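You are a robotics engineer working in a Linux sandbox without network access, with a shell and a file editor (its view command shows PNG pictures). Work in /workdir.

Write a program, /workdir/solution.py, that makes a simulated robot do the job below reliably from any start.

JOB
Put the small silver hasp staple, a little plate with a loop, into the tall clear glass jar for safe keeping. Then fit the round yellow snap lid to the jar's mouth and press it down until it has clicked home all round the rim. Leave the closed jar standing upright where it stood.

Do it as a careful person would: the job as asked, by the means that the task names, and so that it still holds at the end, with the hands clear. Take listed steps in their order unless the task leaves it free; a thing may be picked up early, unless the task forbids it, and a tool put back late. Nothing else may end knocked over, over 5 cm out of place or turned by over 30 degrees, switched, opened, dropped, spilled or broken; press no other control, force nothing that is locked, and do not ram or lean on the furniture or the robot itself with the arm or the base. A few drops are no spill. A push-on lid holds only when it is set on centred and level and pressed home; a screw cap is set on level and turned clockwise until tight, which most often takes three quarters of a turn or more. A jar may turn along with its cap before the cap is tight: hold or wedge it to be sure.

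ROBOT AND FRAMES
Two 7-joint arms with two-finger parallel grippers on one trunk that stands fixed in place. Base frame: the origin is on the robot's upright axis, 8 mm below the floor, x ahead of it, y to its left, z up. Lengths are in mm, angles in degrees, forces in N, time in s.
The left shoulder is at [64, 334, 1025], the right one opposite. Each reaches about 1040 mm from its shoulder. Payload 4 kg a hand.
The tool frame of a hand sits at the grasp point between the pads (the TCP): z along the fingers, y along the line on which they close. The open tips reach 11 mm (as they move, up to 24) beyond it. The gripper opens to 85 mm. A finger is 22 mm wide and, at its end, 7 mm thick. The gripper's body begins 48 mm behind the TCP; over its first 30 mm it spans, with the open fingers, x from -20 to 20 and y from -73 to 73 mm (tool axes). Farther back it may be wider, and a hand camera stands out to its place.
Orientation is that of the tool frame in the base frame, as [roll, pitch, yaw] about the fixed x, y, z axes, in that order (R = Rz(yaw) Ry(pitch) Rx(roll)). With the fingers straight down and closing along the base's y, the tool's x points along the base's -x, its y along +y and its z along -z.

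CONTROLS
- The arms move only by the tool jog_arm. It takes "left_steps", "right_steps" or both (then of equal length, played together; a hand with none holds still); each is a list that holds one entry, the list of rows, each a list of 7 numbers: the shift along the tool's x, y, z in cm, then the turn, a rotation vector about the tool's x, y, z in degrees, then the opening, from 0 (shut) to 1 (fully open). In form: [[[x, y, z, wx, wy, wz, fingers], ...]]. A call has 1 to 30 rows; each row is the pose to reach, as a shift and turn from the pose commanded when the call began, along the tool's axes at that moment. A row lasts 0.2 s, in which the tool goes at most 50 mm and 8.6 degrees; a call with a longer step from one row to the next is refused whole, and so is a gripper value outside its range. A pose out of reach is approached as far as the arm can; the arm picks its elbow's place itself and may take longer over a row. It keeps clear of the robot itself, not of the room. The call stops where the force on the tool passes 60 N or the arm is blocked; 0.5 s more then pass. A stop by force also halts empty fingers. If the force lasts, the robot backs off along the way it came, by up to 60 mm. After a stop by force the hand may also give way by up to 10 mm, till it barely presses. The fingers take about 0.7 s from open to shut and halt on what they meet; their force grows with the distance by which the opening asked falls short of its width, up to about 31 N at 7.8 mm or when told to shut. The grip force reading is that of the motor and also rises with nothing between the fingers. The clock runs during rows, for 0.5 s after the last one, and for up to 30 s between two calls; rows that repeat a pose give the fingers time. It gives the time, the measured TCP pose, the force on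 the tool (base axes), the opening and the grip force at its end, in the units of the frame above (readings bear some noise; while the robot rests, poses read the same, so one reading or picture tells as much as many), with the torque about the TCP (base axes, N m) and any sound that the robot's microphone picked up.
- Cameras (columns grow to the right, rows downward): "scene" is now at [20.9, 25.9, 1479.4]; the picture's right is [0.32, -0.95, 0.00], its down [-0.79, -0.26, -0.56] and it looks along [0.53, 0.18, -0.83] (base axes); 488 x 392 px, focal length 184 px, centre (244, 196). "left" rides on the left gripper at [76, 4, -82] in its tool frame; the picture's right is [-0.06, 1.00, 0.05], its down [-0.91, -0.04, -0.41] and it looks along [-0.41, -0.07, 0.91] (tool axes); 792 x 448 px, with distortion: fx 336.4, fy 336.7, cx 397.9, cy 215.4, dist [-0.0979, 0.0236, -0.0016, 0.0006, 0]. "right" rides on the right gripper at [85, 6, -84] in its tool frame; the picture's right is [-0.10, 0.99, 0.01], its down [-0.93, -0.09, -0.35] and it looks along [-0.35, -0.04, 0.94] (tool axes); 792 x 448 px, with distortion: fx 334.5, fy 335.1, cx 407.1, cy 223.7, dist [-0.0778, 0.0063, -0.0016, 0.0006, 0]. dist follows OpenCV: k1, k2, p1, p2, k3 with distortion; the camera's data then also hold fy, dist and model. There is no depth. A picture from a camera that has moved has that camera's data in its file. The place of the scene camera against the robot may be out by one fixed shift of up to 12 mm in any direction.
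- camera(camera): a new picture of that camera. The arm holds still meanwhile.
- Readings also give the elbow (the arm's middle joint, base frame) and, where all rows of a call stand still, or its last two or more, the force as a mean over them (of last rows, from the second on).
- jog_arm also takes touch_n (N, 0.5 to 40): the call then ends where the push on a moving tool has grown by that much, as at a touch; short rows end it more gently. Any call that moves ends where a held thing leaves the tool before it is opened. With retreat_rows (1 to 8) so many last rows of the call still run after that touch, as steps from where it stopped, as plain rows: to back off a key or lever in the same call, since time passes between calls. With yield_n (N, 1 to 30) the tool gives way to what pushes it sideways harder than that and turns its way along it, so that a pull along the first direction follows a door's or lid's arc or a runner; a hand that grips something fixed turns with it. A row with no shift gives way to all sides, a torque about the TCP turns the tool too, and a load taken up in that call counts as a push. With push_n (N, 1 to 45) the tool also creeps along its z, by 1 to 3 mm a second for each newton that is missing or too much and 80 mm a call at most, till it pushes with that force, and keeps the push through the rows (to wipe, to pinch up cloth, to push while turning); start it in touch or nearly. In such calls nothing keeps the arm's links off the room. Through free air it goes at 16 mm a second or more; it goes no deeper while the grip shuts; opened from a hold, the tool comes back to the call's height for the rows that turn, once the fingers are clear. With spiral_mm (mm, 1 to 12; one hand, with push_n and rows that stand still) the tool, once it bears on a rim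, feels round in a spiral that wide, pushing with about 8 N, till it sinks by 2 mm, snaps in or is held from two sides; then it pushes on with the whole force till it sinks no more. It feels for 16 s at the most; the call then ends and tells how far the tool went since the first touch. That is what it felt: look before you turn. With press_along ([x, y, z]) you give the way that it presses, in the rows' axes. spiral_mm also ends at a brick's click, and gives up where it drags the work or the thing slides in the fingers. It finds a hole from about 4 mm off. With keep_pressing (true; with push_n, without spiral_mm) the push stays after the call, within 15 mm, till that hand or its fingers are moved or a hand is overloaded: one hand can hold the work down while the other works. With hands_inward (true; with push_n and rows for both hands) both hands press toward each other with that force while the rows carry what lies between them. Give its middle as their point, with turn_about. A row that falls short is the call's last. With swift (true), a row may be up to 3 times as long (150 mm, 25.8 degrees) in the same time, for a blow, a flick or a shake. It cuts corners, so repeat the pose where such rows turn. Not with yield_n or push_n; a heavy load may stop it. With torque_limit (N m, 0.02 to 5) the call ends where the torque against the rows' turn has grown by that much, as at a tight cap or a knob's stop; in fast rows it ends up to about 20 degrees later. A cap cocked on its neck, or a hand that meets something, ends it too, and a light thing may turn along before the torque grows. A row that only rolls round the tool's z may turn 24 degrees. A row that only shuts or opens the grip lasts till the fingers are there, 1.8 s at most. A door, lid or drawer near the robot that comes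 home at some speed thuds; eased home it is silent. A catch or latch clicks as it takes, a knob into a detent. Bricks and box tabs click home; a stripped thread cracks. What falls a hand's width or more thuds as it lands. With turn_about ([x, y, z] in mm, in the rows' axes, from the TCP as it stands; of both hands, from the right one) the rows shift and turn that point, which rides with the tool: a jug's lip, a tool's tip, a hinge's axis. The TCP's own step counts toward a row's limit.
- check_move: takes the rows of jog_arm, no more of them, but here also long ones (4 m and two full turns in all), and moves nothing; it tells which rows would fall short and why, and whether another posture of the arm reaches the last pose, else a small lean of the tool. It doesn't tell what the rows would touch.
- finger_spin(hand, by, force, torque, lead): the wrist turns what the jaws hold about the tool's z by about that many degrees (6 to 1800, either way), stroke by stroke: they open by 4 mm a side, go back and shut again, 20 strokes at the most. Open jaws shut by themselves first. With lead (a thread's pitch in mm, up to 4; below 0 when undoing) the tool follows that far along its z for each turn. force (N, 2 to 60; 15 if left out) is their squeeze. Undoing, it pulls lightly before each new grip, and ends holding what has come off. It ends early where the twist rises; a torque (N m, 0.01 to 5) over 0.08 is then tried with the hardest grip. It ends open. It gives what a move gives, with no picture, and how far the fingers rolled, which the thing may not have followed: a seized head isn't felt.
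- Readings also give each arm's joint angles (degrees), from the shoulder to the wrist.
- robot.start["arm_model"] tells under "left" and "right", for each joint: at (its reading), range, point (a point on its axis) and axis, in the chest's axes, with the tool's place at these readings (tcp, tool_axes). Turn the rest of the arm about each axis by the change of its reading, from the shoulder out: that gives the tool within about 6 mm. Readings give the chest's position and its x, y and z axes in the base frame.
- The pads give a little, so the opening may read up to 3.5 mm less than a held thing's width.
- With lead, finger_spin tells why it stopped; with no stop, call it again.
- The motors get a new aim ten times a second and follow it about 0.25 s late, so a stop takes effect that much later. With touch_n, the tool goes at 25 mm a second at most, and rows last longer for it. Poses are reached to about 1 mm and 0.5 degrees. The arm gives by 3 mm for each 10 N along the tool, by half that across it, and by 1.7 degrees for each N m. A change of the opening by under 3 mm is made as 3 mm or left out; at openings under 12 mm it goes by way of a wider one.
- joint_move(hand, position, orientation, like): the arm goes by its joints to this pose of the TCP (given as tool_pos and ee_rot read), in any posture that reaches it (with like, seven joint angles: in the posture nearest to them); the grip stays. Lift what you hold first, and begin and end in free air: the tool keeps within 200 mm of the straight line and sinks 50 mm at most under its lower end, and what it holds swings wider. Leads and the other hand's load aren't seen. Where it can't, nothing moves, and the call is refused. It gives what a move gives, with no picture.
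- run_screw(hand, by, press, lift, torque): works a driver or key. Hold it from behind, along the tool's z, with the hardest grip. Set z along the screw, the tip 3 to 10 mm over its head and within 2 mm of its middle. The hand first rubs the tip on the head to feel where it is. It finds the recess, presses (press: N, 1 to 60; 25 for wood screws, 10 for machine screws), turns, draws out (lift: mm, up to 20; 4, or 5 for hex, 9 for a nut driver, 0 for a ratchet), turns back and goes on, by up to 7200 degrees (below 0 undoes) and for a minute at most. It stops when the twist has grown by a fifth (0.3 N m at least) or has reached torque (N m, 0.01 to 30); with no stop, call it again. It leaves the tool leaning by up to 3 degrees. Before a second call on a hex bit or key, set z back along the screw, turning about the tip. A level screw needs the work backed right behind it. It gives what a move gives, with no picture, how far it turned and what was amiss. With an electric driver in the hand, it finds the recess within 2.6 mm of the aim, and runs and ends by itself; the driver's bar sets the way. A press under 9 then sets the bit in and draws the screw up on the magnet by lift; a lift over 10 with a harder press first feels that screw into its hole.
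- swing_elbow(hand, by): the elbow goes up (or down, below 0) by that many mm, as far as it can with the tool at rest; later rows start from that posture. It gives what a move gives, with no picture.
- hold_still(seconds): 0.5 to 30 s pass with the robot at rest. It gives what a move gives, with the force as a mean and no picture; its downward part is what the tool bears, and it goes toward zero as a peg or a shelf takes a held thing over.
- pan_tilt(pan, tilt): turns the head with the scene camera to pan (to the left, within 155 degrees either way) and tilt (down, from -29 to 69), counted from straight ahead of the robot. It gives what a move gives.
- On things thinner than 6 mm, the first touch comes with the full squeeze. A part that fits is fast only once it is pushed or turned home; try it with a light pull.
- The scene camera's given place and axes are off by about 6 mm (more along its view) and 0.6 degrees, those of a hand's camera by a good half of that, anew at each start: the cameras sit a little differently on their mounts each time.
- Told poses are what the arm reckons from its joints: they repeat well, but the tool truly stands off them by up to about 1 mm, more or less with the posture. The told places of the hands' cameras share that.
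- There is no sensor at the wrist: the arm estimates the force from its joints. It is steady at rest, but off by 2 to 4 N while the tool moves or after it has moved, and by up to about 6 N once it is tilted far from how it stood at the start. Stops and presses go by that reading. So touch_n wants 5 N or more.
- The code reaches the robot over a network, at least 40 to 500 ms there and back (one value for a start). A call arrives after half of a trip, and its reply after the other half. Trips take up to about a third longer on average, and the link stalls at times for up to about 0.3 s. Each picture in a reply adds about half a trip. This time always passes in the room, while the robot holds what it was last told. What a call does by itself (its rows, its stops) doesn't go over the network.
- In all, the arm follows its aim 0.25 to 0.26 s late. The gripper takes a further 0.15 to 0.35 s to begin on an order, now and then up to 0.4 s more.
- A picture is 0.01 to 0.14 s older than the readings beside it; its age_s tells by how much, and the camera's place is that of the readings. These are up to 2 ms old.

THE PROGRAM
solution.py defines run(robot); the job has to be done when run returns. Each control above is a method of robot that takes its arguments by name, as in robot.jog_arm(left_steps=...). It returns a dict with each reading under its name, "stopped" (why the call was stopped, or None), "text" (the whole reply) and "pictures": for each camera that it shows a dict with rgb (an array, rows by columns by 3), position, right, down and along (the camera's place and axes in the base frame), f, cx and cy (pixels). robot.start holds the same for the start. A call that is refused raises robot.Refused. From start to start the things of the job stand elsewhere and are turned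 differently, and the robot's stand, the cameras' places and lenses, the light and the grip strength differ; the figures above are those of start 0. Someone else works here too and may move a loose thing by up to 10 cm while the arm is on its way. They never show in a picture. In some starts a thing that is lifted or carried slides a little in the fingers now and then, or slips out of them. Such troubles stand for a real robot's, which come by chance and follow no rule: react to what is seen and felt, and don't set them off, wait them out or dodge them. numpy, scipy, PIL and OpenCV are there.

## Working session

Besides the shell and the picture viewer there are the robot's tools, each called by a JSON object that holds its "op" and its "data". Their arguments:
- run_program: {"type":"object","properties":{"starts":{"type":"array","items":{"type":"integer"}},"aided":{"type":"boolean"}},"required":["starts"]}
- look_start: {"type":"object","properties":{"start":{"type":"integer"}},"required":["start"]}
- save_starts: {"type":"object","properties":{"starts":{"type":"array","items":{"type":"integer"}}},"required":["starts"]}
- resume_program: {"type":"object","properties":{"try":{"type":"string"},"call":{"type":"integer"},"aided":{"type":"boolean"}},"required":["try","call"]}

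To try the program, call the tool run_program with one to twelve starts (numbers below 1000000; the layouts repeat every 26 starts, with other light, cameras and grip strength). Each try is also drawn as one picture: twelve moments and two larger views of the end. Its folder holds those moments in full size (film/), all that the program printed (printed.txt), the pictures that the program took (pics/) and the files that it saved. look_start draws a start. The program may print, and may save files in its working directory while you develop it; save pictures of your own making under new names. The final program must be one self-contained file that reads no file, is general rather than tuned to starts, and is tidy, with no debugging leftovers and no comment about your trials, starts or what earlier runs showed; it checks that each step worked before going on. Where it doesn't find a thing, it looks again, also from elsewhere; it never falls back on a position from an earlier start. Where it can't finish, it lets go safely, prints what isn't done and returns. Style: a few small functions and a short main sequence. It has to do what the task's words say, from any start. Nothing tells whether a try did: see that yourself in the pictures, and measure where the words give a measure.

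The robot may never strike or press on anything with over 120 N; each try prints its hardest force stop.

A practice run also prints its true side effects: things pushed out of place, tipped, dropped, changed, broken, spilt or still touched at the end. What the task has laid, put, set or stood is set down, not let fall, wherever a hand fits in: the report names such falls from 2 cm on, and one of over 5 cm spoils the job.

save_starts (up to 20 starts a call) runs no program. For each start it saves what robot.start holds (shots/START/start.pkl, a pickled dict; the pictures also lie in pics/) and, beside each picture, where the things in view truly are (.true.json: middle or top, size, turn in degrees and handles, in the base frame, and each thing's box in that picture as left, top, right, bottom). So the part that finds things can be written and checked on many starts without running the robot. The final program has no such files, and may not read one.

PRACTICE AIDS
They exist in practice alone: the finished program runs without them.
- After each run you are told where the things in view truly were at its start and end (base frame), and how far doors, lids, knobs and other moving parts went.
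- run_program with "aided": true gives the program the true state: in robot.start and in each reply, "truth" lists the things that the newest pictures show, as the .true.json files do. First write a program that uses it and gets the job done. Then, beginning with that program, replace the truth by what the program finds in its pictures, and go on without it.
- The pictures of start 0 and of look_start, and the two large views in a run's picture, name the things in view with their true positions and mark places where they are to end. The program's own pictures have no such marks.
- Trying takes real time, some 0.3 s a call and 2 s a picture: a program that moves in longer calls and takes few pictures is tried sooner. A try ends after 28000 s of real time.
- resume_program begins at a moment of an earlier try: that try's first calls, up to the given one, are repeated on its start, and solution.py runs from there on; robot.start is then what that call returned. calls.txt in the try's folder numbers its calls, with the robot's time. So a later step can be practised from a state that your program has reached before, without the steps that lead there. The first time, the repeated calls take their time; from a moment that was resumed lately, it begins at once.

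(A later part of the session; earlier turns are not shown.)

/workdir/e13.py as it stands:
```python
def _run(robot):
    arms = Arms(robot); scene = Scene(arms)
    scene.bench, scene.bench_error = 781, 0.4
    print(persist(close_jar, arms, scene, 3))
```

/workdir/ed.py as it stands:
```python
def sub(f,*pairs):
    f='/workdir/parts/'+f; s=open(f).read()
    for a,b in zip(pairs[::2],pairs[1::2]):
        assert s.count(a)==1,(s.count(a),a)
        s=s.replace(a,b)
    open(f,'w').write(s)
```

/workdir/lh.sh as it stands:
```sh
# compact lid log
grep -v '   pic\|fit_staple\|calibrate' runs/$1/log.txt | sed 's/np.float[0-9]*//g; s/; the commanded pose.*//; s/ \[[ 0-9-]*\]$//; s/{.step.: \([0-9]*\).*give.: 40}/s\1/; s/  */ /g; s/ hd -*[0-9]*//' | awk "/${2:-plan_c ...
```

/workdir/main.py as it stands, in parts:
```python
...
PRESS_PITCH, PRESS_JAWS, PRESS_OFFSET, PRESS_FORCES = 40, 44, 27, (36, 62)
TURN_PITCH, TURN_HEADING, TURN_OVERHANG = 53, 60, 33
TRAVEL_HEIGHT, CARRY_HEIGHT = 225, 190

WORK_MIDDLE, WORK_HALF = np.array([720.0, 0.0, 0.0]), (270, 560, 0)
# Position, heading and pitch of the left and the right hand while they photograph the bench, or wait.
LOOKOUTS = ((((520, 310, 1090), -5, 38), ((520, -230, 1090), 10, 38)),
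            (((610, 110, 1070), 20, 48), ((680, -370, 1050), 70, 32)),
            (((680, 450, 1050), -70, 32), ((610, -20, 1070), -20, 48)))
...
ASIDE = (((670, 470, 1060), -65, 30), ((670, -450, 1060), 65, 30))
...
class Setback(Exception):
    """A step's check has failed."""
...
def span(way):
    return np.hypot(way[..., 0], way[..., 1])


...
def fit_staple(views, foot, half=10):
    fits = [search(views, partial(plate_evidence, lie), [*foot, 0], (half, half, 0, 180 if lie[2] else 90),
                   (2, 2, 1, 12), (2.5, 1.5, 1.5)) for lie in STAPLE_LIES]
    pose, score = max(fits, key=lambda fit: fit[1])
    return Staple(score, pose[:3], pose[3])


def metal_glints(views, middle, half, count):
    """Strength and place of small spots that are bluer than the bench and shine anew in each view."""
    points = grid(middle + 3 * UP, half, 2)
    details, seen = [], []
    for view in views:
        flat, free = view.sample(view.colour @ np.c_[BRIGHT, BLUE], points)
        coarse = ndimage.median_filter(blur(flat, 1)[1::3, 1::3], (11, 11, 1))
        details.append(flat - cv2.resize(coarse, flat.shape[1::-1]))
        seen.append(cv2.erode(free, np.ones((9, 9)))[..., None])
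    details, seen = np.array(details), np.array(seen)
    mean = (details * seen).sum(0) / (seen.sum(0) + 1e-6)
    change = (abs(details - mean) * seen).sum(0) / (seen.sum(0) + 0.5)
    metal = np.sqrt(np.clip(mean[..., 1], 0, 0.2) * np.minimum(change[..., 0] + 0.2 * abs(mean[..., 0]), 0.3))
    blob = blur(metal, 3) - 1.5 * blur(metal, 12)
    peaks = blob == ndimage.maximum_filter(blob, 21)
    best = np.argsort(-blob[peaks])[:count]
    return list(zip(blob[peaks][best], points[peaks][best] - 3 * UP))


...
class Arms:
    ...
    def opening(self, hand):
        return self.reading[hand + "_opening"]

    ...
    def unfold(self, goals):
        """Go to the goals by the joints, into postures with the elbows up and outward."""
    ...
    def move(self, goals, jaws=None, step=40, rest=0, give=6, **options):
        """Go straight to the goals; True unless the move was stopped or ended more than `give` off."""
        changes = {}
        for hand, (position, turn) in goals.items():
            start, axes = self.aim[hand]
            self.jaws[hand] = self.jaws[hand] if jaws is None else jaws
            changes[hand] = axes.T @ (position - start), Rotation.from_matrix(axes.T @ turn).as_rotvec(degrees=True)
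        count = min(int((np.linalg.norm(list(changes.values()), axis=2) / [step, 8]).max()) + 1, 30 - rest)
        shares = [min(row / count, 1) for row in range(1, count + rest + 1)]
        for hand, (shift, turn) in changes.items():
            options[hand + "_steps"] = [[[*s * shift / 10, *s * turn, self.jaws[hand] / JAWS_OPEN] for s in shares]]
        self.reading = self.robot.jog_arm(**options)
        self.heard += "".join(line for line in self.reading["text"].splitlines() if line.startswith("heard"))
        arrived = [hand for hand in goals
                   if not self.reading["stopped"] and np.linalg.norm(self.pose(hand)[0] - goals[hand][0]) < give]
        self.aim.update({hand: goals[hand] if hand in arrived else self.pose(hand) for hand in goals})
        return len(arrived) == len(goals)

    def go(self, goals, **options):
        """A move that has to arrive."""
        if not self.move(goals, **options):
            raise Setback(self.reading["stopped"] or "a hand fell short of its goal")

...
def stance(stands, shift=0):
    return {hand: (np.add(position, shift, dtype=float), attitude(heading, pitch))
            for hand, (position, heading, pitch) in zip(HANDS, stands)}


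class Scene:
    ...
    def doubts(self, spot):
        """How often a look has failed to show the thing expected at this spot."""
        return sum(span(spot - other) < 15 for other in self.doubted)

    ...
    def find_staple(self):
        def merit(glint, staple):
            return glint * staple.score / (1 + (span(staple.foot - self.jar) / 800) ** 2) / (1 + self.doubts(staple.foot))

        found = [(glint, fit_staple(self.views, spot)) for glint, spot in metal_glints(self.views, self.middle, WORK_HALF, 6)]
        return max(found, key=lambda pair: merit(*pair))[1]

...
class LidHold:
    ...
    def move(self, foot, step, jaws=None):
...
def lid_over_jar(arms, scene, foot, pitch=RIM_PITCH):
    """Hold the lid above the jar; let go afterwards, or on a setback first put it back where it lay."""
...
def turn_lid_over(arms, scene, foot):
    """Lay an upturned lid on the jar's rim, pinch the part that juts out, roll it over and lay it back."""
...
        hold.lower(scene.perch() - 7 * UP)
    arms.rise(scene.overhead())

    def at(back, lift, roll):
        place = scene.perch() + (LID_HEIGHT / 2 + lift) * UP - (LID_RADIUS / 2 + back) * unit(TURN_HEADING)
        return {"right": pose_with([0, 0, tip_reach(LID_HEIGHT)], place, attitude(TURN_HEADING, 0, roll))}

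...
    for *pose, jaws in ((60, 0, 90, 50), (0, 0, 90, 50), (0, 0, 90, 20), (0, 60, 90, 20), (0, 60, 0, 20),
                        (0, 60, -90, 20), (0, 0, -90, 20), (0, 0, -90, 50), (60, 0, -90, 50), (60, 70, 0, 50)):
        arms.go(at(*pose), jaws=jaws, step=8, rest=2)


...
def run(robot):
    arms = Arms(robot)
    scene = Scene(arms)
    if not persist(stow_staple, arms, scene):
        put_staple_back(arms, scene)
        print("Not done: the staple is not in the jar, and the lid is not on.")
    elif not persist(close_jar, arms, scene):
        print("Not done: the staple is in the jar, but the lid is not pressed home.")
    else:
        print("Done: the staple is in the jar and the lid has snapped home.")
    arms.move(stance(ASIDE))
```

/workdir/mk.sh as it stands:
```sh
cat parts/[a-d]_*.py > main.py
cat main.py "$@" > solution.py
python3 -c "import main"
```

View /workdir/tmp/a.png

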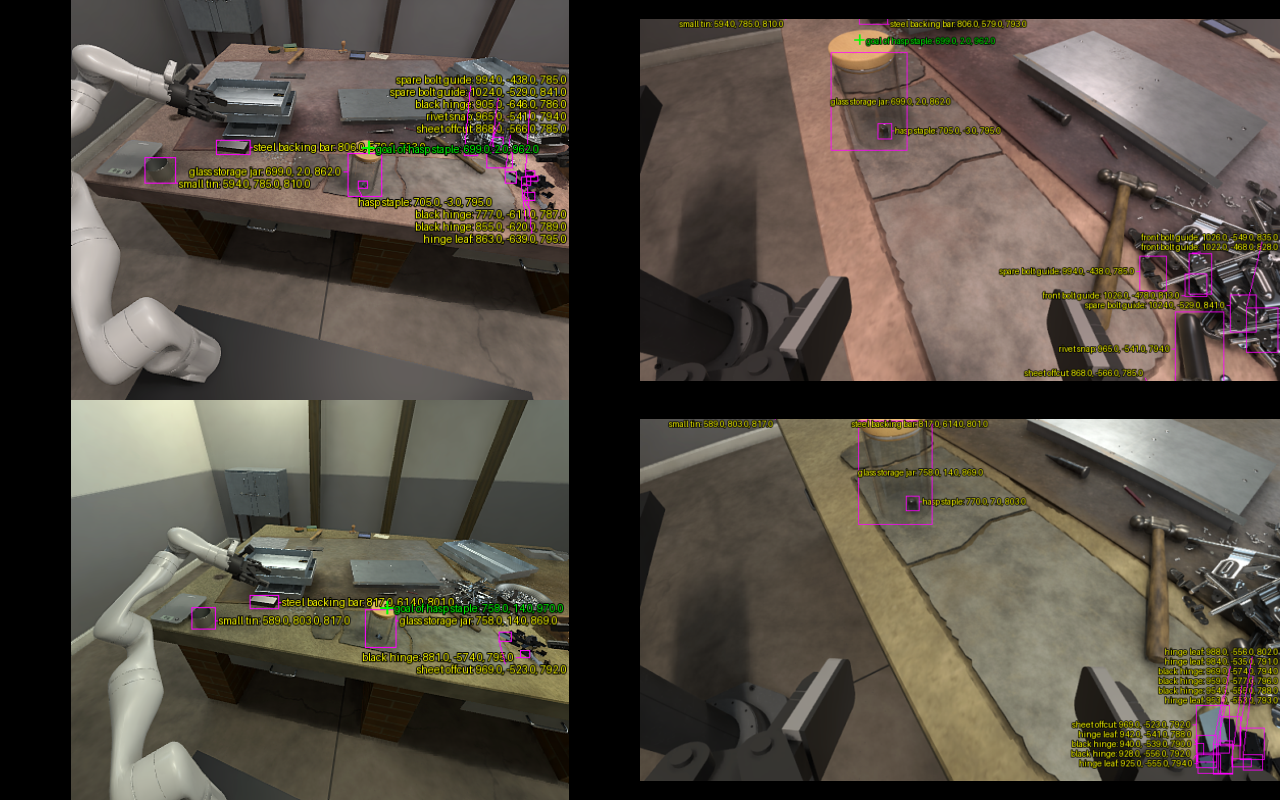

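```bash
cd /workdir && for s in 55 64 57 65; do echo == $s; grep -v '   pic\|calibrate\|unfold\|search' runs/039_start$s/log.txt | sed 's/np.float[0-9]*//g; s/ \[[ 0-9-]*\]$//; s/; the commanded.*//; s/  */ /g' | grep -A1 "fit_staple pick\|'jaws': 0, 'rest\|rise/pick\|plan_reach pick" | grep -v '^--\|touch_n\|jaws.: 50\|lower_into' | cut -c1-150 | head -14; done; sh lh.sh 039_start62 'take' 24 | cut -c1-220
```

```text
== 55
 plan_reach pick_staple/stow_staple ('left', -30, array([ 0.57, -0. , -0.82]))
 fit_staple pick_staple/stow_staple Staple(score=(0.7219174), foot=array([847.5 , 77. , 783.79]), yaw=(60.0))
95.7 pick_staple/stow_staple {'jaws': 0, 'rest': 2} True 
 l [839.4 81.1 815.6] err [-0.4 -0.3 -0.3] hd -30 F [-0.9, 2.4, -5.0] op 2.0
102.2 rise/pick_staple/stow_staple {'jaws': 85} True 
 l [ 839.8 81.2 1026.9] err [ 0. -0.2 0.2] hd -30 F [0.9, 2.7, -4.1] op 85.2
 plan_reach pick_staple/stow_staple ('left', -20, array([ 0.57, -0. , -0.82]))
 fit_staple pick_staple/stow_staple Staple(score=(0.7245419), foot=array([842. , 67. , 786.31]), yaw=(69.0))
191.1 pick_staple/stow_staple {'jaws': 0, 'rest': 2} True 
 l [833.6 70.3 815.6] err [ 0.6 0.4 -0.5] hd -20 F [-0.9, 2.3, -2.6] op 2.0
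196.8 rise/pick_staple/stow_staple {'jaws': 85} True 
 r [ 670.9 -450. 1060.2] err [0.9 0. 0.2] hd 65 F [-2.4, -1.3, 1.3] op 85.2
== 64
 plan_reach pick_staple/stow_staple ('left', -30, array([ 0.42, -0. , -0.91]))
 fit_staple pick_staple/stow_staple Staple(score=(0.842474), foot=array([696.5 , 297.5 , 785.74]), yaw=(60.0))
83.5 pick_staple/stow_staple {'jaws': 0, 'rest': 2} True 
 l [690.6 300.6 815.8] err [-0.2 -0.4 -0.4] hd -30 F [0.8, -0.5, -1.6] op 2.0
89.8 rise/pick_staple/stow_staple {'jaws': 85} True 
 l [ 690.3 301.1 1026.5] err [-0.5 0.1 -0.3] hd -30 F [0.5, -1.6, -2.8] op 85.2
 plan_reach pick_staple/stow_staple ('left', -20, array([ 0.42, 0. , -0.91]))
 fit_staple pick_staple/stow_staple Staple(score=(0.8416091), foot=array([695. , 298. , 786.72]), yaw=(63.0))
169.6 pick_staple/stow_staple {'jaws': 0, 'rest': 2} True 
 l [688.6 300.5 815.6] err [-0.3 -0.2 -0.7] hd -20 F [-0.1, 0.5, -1.1] op 2.0
174.8 rise/pick_staple/stow_staple {'jaws': 85} True 
 r [ 669.5 -450.5 1059.9] err [-0.5 -0.5 -0.1] hd 65 F [-0.6, 0.6, 0.2] op 85.2
== 57
 plan_reach pick_staple/stow_staple ('left', 45, array([ 0.42, -0. , -0.91]))
 fit_staple pick_staple/stow_staple Staple(score=(0.13359381), foot=array([687.5, 379. , 772.8]), yaw=(-15.0))
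79.8 back_off/rise {'step': 20} True 
 plan_reach pick_staple/stow_staple ('left', -15, array([ 0.71, -0. , -0.71]))
 fit_staple pick_staple/stow_staple Staple(score=(0.71770555), foot=array([691.5 , 301.5 , 772.49]), yaw=(-33.0))
167.9 pick_staple/stow_staple {'jaws': 0, 'rest': 2} True 
 l [680.8 304.5 805.8] err [ 0. -0.1 -0.2] hd -15 F [-0.7, 0.6, 2.4] op 17.6
172.3 rise/pick_staple/stow_staple {'jaws': 85} True 
 r [ 669.7 -450.1 1060.1] err [-0.3 -0.1 0.1] hd 65 F [0.2, 1.0, 3.6] op 85.1
== 65
 plan_reach pick_staple/stow_staple ('left', -55, array([ 0.71, 0. , -0.71]))
 fit_staple pick_staple/stow_staple Staple(score=(0.13723944), foot=array([873.5 , 46.5 , 780.97]), yaw=(108.0))
76.5 back_off/rise {'step': 20} True 
 plan_reach pick_staple/stow_staple ('right', 15, array([ 0.71, -0. , -0.71]))
 fit_staple pick_staple/stow_staple Staple(score=(0.65212065), foot=array([900.5 , -17. , 780.86]), yaw=(-12.0))
159.1 pick_staple/stow_staple {'jaws': 0, 'rest': 2} True 
 r [890. -19.9 807.4] err [-0.4 -0.2 -1.4] hd 15 F [1.5, 1.1, 0.5] op 17.1
164.1 rise/pick_staple/stow_staple {'jaws': 85} True 
 l [ 669.1 469.9 1059.8] err [-0.9 -0.1 -0.2] hd -65 F [-2.4, 1.0, -0.4] op 85.2

246.7 take/lid_over_jar {'step': 4, 'rest': 2} True  | err [ 0.2 0.2 -0.1] F [0.1, 2.1, -2.0] op 80.6 | err [ 0.1 -0.2 0.4] F [-2.0, 0.2, -0.1] op 80.2
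249.6 move/take/lid_over_jar (80, 4) True  | err [ 0.2 1.2 -0.2] F [2.1, 3.2, -0.4] op 85.5 | err [-0.2 -1.4 0.1] F [-2.2, -2.4, 1.3] op 84.7 felt [ 667.67 -138.7 778.41] squeeze 15.4 pressure 1.7 idle 0.8 trim 0.0
251.3 move/take/lid_over_jar (80, 4) True  | err [ 2.2 7.2 -0.2] F [-0.6, 14.6, 0.5] op 85.5 | err [ 3. -10.1 0.1] F [-1.6, -13.2, 1.7] op 84.4 felt [ 670.36 -139.85 778.25] squeeze 15.4 pressure 12.9 idle 0.8 trim -0.0
252.8 move/take/lid_over_jar (76, 4) True  | err [ 2.3 7.3 -0.1] F [-1.0, 14.8, 0.1] op 85.5 | err [ 3.2 -10. 0.1] F [-2.2, -12.9, 1.7] op 84.4 felt [ 670.48 -139.75 778.29] squeeze 15.4 pressure 12.9 idle 0.8 trim -0.1
255.2 move/take/lid_over_jar (76, 4) True  | err [ 2.2 7.2 -0.6] F [-0.8, 14.5, -1.5] op 85.5 | err [ 3.1 -10.1 -0.6] F [0.4, -10.5, 0.4] op 84.4 felt [ 670.36 -139.86 797.65] squeeze 16.8 pressure 11.7 idle 0.8 trim -0.
258.9 move/carry/lid_over_jar (None, 15) True  | err [ 2. 8.4 -0.1] F [-2.3, 16.6, -2.6] op 85.5 | err [ 3.2 -11.8 -0.3] F [0.0, -11.5, 1.4] op 84.4 felt [ 670.35 -140.15 967.99] squeeze 16.8 pressure 13.3 idle 0.8 trim 
261.9 move/carry/lid_over_jar (None, 15) True  | err [ 2.7 9.2 -0.4] F [-1.1, 14.0, -0.9] op 85.5 | err [ 4.1 -11. -1.1] F [-0.3, -13.3, 0.4] op 84.4 felt [698.96 -13.4 967.5 ] squeeze 16.8 pressure 12.8 idle 0.8 trim -0
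265.0 move/carry/lid_over_jar (None, 15) True  | err [ 2.2 9.3 -0.1] F [1.0, 12.9, -0.4] op 85.5 | err [ 3.8 -10.7 -1.1] F [-2.3, -12.8, 0.5] op 84.4 felt [726.35 112.77 967.62] squeeze 18.1 pressure 11.8 idle 0.8 trim -
267.0 move/lower/set_lid_on (None, 5) True  | err [ 2.2 11. 0.4] F [0.8, 15.8, 0.3] op 85.5 | err [ 4.4 -11.9 -0.8] F [-1.1, -13.6, 0.3] op 84.4 felt [726.68 112.95 948.57] squeeze 18.1 pressure 13.7 idle 0.8 trim -0.7
268.5 move/lower/set_lid_on (None, 5) True  | err [ 2.2 11.2 0.5] F [2.0, 16.0, 0.3] op 85.5 | err [ 4.4 -12. -1. ] F [-2.3, -13.6, 0.6] op 84.4 felt [724.09 112.9 947.37] squeeze 18.1 pressure 13.7 idle 0.8 trim -0.9
272.2 move/lower/set_lid_on (None, 2) True ['heard: snap'] | err [ 3. 11.3 7.7] F [1.3, 16.5, 9.6] op 85.5 | err [ 4.8 -11.6 5.9] F [-1.3, -13.2, 6.4] op 84.4 felt [724.77 113.2 932.6 ] squeeze 18.1 pressure 13.8 idle 0.
 search lid_evidence match_lid/spot_lid/set_lid_on [724.14 113.2 931.35] 0.74
275.1 back_off/release {'jaws': 85, 'step': 7, 'rest': 2} True  | err [-0.2 -0.4 -0.5] F [-0.4, 1.0, -3.2] op 85.9 | err [-0.2 0.4 0.2] F [-2.2, 0.8, 0.1] op 85.1
276.9 back_off/release {'jaws': 85, 'step': 7, 'rest': 2} True  | err [-0.1 0.2 0.1] F [1.7, 1.1, -0.9] op 85.1 | err [ 0. -0.4 0.3] F [-1.3, 1.7, 1.2] op 85.1
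 search lid_evidence match_lid/spot_lid/check_lid_seated [724.06 117.5 930.9 ] 0.79
 plan_carry close_jar (array([-84, 84]), array([-84, 84]))
279.4 back_off/rise {'step': 20} True  | err [-0.3 -0.3 0.2] F [1.2, 2.3, -2.2] op 85.1 | err [ 0. -0.6 -0.5] F [-1.7, 1.4, 0.6] op 85.1
281.1 press_lid/close_jar {'jaws': 44, 'step': 20} True  | err [0.4 0.5 0.4] F [0.5, 0.7, 0.8] op 44.5 | err [ 0.1 -0.3 0.2] F [-1.4, 2.0, 1.7] op 44.1
283.6 press_lid/close_jar {'step': 5, 'rest': 2} True  | err [0.4 0. 0.3] F [1.3, 1.0, 1.3] op 44.5 | err [ 0.2 -0.2 0.2] F [-2.8, 1.2, 0.7] op 44.1
285.2 press_lid/close_jar {'step': 3, 'rest': 2, 'give': 80} True  | err [0.3 0. 1. ] F [0.3, 0.1, 3.7] op 44.5 | err [-0.2 0. 0.9] F [-1.0, 1.0, 3.0] op 44.1
286.9 press_lid/close_jar {'step': 3, 'rest': 2, 'give': 80} True  | err [0.4 0.1 5.4] F [0.2, 0.5, 8.4] op 44.5 | err [-0.3 0.3 5.3] F [-3.1, 0.0, 7.6] op 44.1
288.5 press_lid/close_jar {'step': 3, 'rest': 2, 'give': 80} True  | err [0.3 0.2 9.8] F [0.3, 0.6, 14.5] op 44.5 | err [-0.5 0.5 9.7] F [-3.0, 0.7, 12.4] op 44.5
290.2 press_lid/close_jar {'step': 3, 'rest': 2, 'give': 80} True  | err [ 0.4 0.3 14.2] F [0.1, 0.8, 19.2] op 44.8 | err [-0.5 0.7 14.1] F [-3.7, 0.1, 16.5] op 44.5
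```

```bash
cd /workdir && python3 - <<'E'
from ed import sub
sub('d_task.py','''    arms.unfold(stance(ASIDE) | at(60, 70, 30))
    for *pose, jaws in ((60, 0, 90, 50), (0, 0, 90, 50), (0, 0, 90, 20), (0, 60, 90, 20), (0, 60, 0, 20),
                        (0, 60, -90, 20), (0, 0, -90, 20), (0, 0, -90, 50), (60, 0, -90, 50), (60, 70, 0, 50)):
        arms.go(at(*pose), jaws=jaws, step=8, rest=2)
''','''    arms.move(stance(ASIDE))
    arms.unfold(at(90, 90, 30))
    for done, (*pose, jaws) in enumerate(TURN_STEPS):
        if not arms.move(at(*pose), jaws=jaws, step=8, rest=2):
            for *pose, jaws in reversed(TURN_STEPS[:done]):
                arms.move(at(*pose), jaws=jaws, step=8, rest=2)
            raise Setback("the lid could not be turned over")
''',
'''    with lid_over_jar(arms, scene, np.r_[foot[:2], max(foot[2] - 2, scene.bench - 5)], TURN_PITCH) as hold:
''','''    low_grip = np.r_[foot[:2], max(foot[2] - 2, scene.bench - 5)]
    with lid_over_jar(arms, scene, low_grip, TURN_PITCH) as hold:
''')
sub('a_geometry.py','''TURN_PITCH, TURN_HEADING, TURN_OVERHANG = 53, 60, 33
TRAVEL_HEIGHT, CARRY_HEIGHT = 225, 190
''','''TRAVEL_HEIGHT, CARRY_HEIGHT = 225, 190
TURN_PITCH, TURN_HEADING, TURN_OVERHANG = 53, 60, 33
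# Turning the lid over: how far the right hand stands back from it and above it, its roll and its opening.
TURN_STEPS = ((60, 0, 90, 50), (0, 0, 90, 50), (0, 0, 90, 20), (0, 60, 90, 20), (0, 60, 0, 20),
              (0, 60, -90, 20), (0, 0, -90, 20), (0, 0, -90, 50), (60, 0, -90, 50), (60, 70, 0, 50))
''')
sub('b_vision.py','half, count):','half, most):','[:count]','[:most]')
sub('c_robot.py','''        count = min(int(''','''        rows = min(int(''','''min(row / count, 1) for row in range(1, count + rest + 1)''','''min(row / rows, 1) for row in range(1, rows + rest + 1)''',
'''        def merit(glint, staple):
            return glint * staple.score / (1 + (span(staple.foot - self.jar) / 800) ** 2) / (1 + self.doubts(staple.foot))

        found = [(glint, fit_staple(self.views, spot)) for glint, spot in metal_glints(self.views, self.middle, WORK_HALF, 6)]
''','''        """Of the glinting spots on the bench, the one most like the staple's plate."""
        def merit(glint, staple):
            remote = 1 + (span(staple.foot - self.jar) / 800) ** 2
            return glint * staple.score / remote / (1 + self.doubts(staple.foot))

        glints = metal_glints(self.views, self.middle, WORK_HALF, 6)
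        found = [(glint, fit_staple(self.views, spot)) for glint, spot in glints]
''')
E
sh mk.sh parts/z_dev.py e13.py; awk 'length>120{print FILENAME":"FNR": "length}' main.py; wc -l main.py
python3 - <<'E'
import ast,re
s=open('/workdir/main.py').read(); t=ast.parse(s)
names=set()
for n in ast.walk(t):
    if isinstance(n,(ast.FunctionDef,ast.ClassDef)): names.add(n.name)
    if isinstance(n,ast.alias): names.add(n.asname or n.name)
    if isinstance(n,ast.Name) and n.id.isupper(): names.add(n.id)
print([n for n in names if len(re.findall(r'\b'+n+r'\b',s))<2])
E
```

```text
875 main.py
['run']
```

{"op": "resume_program", "data": {"try": "037_start25", "call": 132}}

```text
start 25: the program ran to its end; ended at 723 s after 135 calls; force stops 0; side effects: none; picture: runs/040_start25/film.png
truly, at the start (base frame, mm): hasp staple middle [784.0, -13.0, 792.0], turned -166.0 degrees; glass storage jar middle [688.0, -102.0, 863.0], turned 80.0 degrees
truly, at the end (base frame, mm): glass storage jar middle [687.0, -104.0, 863.0], turned 82.0 degrees; lid middle [687.0, -104.0, 949.0], turned 89.0 degrees; punched disc middle [880.0, 180.0, 782.0], turned -38.0 degrees; hole punch middle [1056.0, -175.0, 791.0], turned -9.0 degrees
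truly, parts that move: hinge leaf turns from 0 (shut) to -180 (open) degrees: 0 at the start, 0 to 0 on the way, 0 at the end; front bolt guide slides from 29 (shut) to 85 (open) mm: 41.4 at the start, 41.4 to 41.4 on the way, 41.4 at the end; hinge leaf turns from 0 (shut) to -180 (open) degrees: -86.6 at the start, -86.6 to -86.6 on the way, -86.6 at the end; hinge leaf turns from 0 (shut) to -180 (open) degrees: 0 at the start, 0 to 0 on the way, 0 at the end; hinge leaf turns from 0 (shut) to -180 (open) degrees: -19.1 at the start, -19.1 to -19.1 on the way, -19.1 at the end; hinge leaf turns from 0 (shut) to -180 (open) degrees: 0 at the start, 0 to 0 on the way, 0 at the end
close_jar: the lid is not between the hands
close_jar: the lid lay upside down and had to be turned over
True
```

```bash
cd /workdir && sh mk.sh && cmp main.py solution.py && cp -r parts parts_bak5 && grep -n 'open(\|pickle\|truth\|#' solution.py | grep -v -- '-----'
```

```text
28:# How the staple can lie: its plate's level half width, other half width, slope and middle's height.
36:# Turning the lid over: how far the right hand stands back from it and above it, its roll and its opening.
41:# Position, heading and pitch of the left and the right hand while they photograph the bench, or wait.
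```

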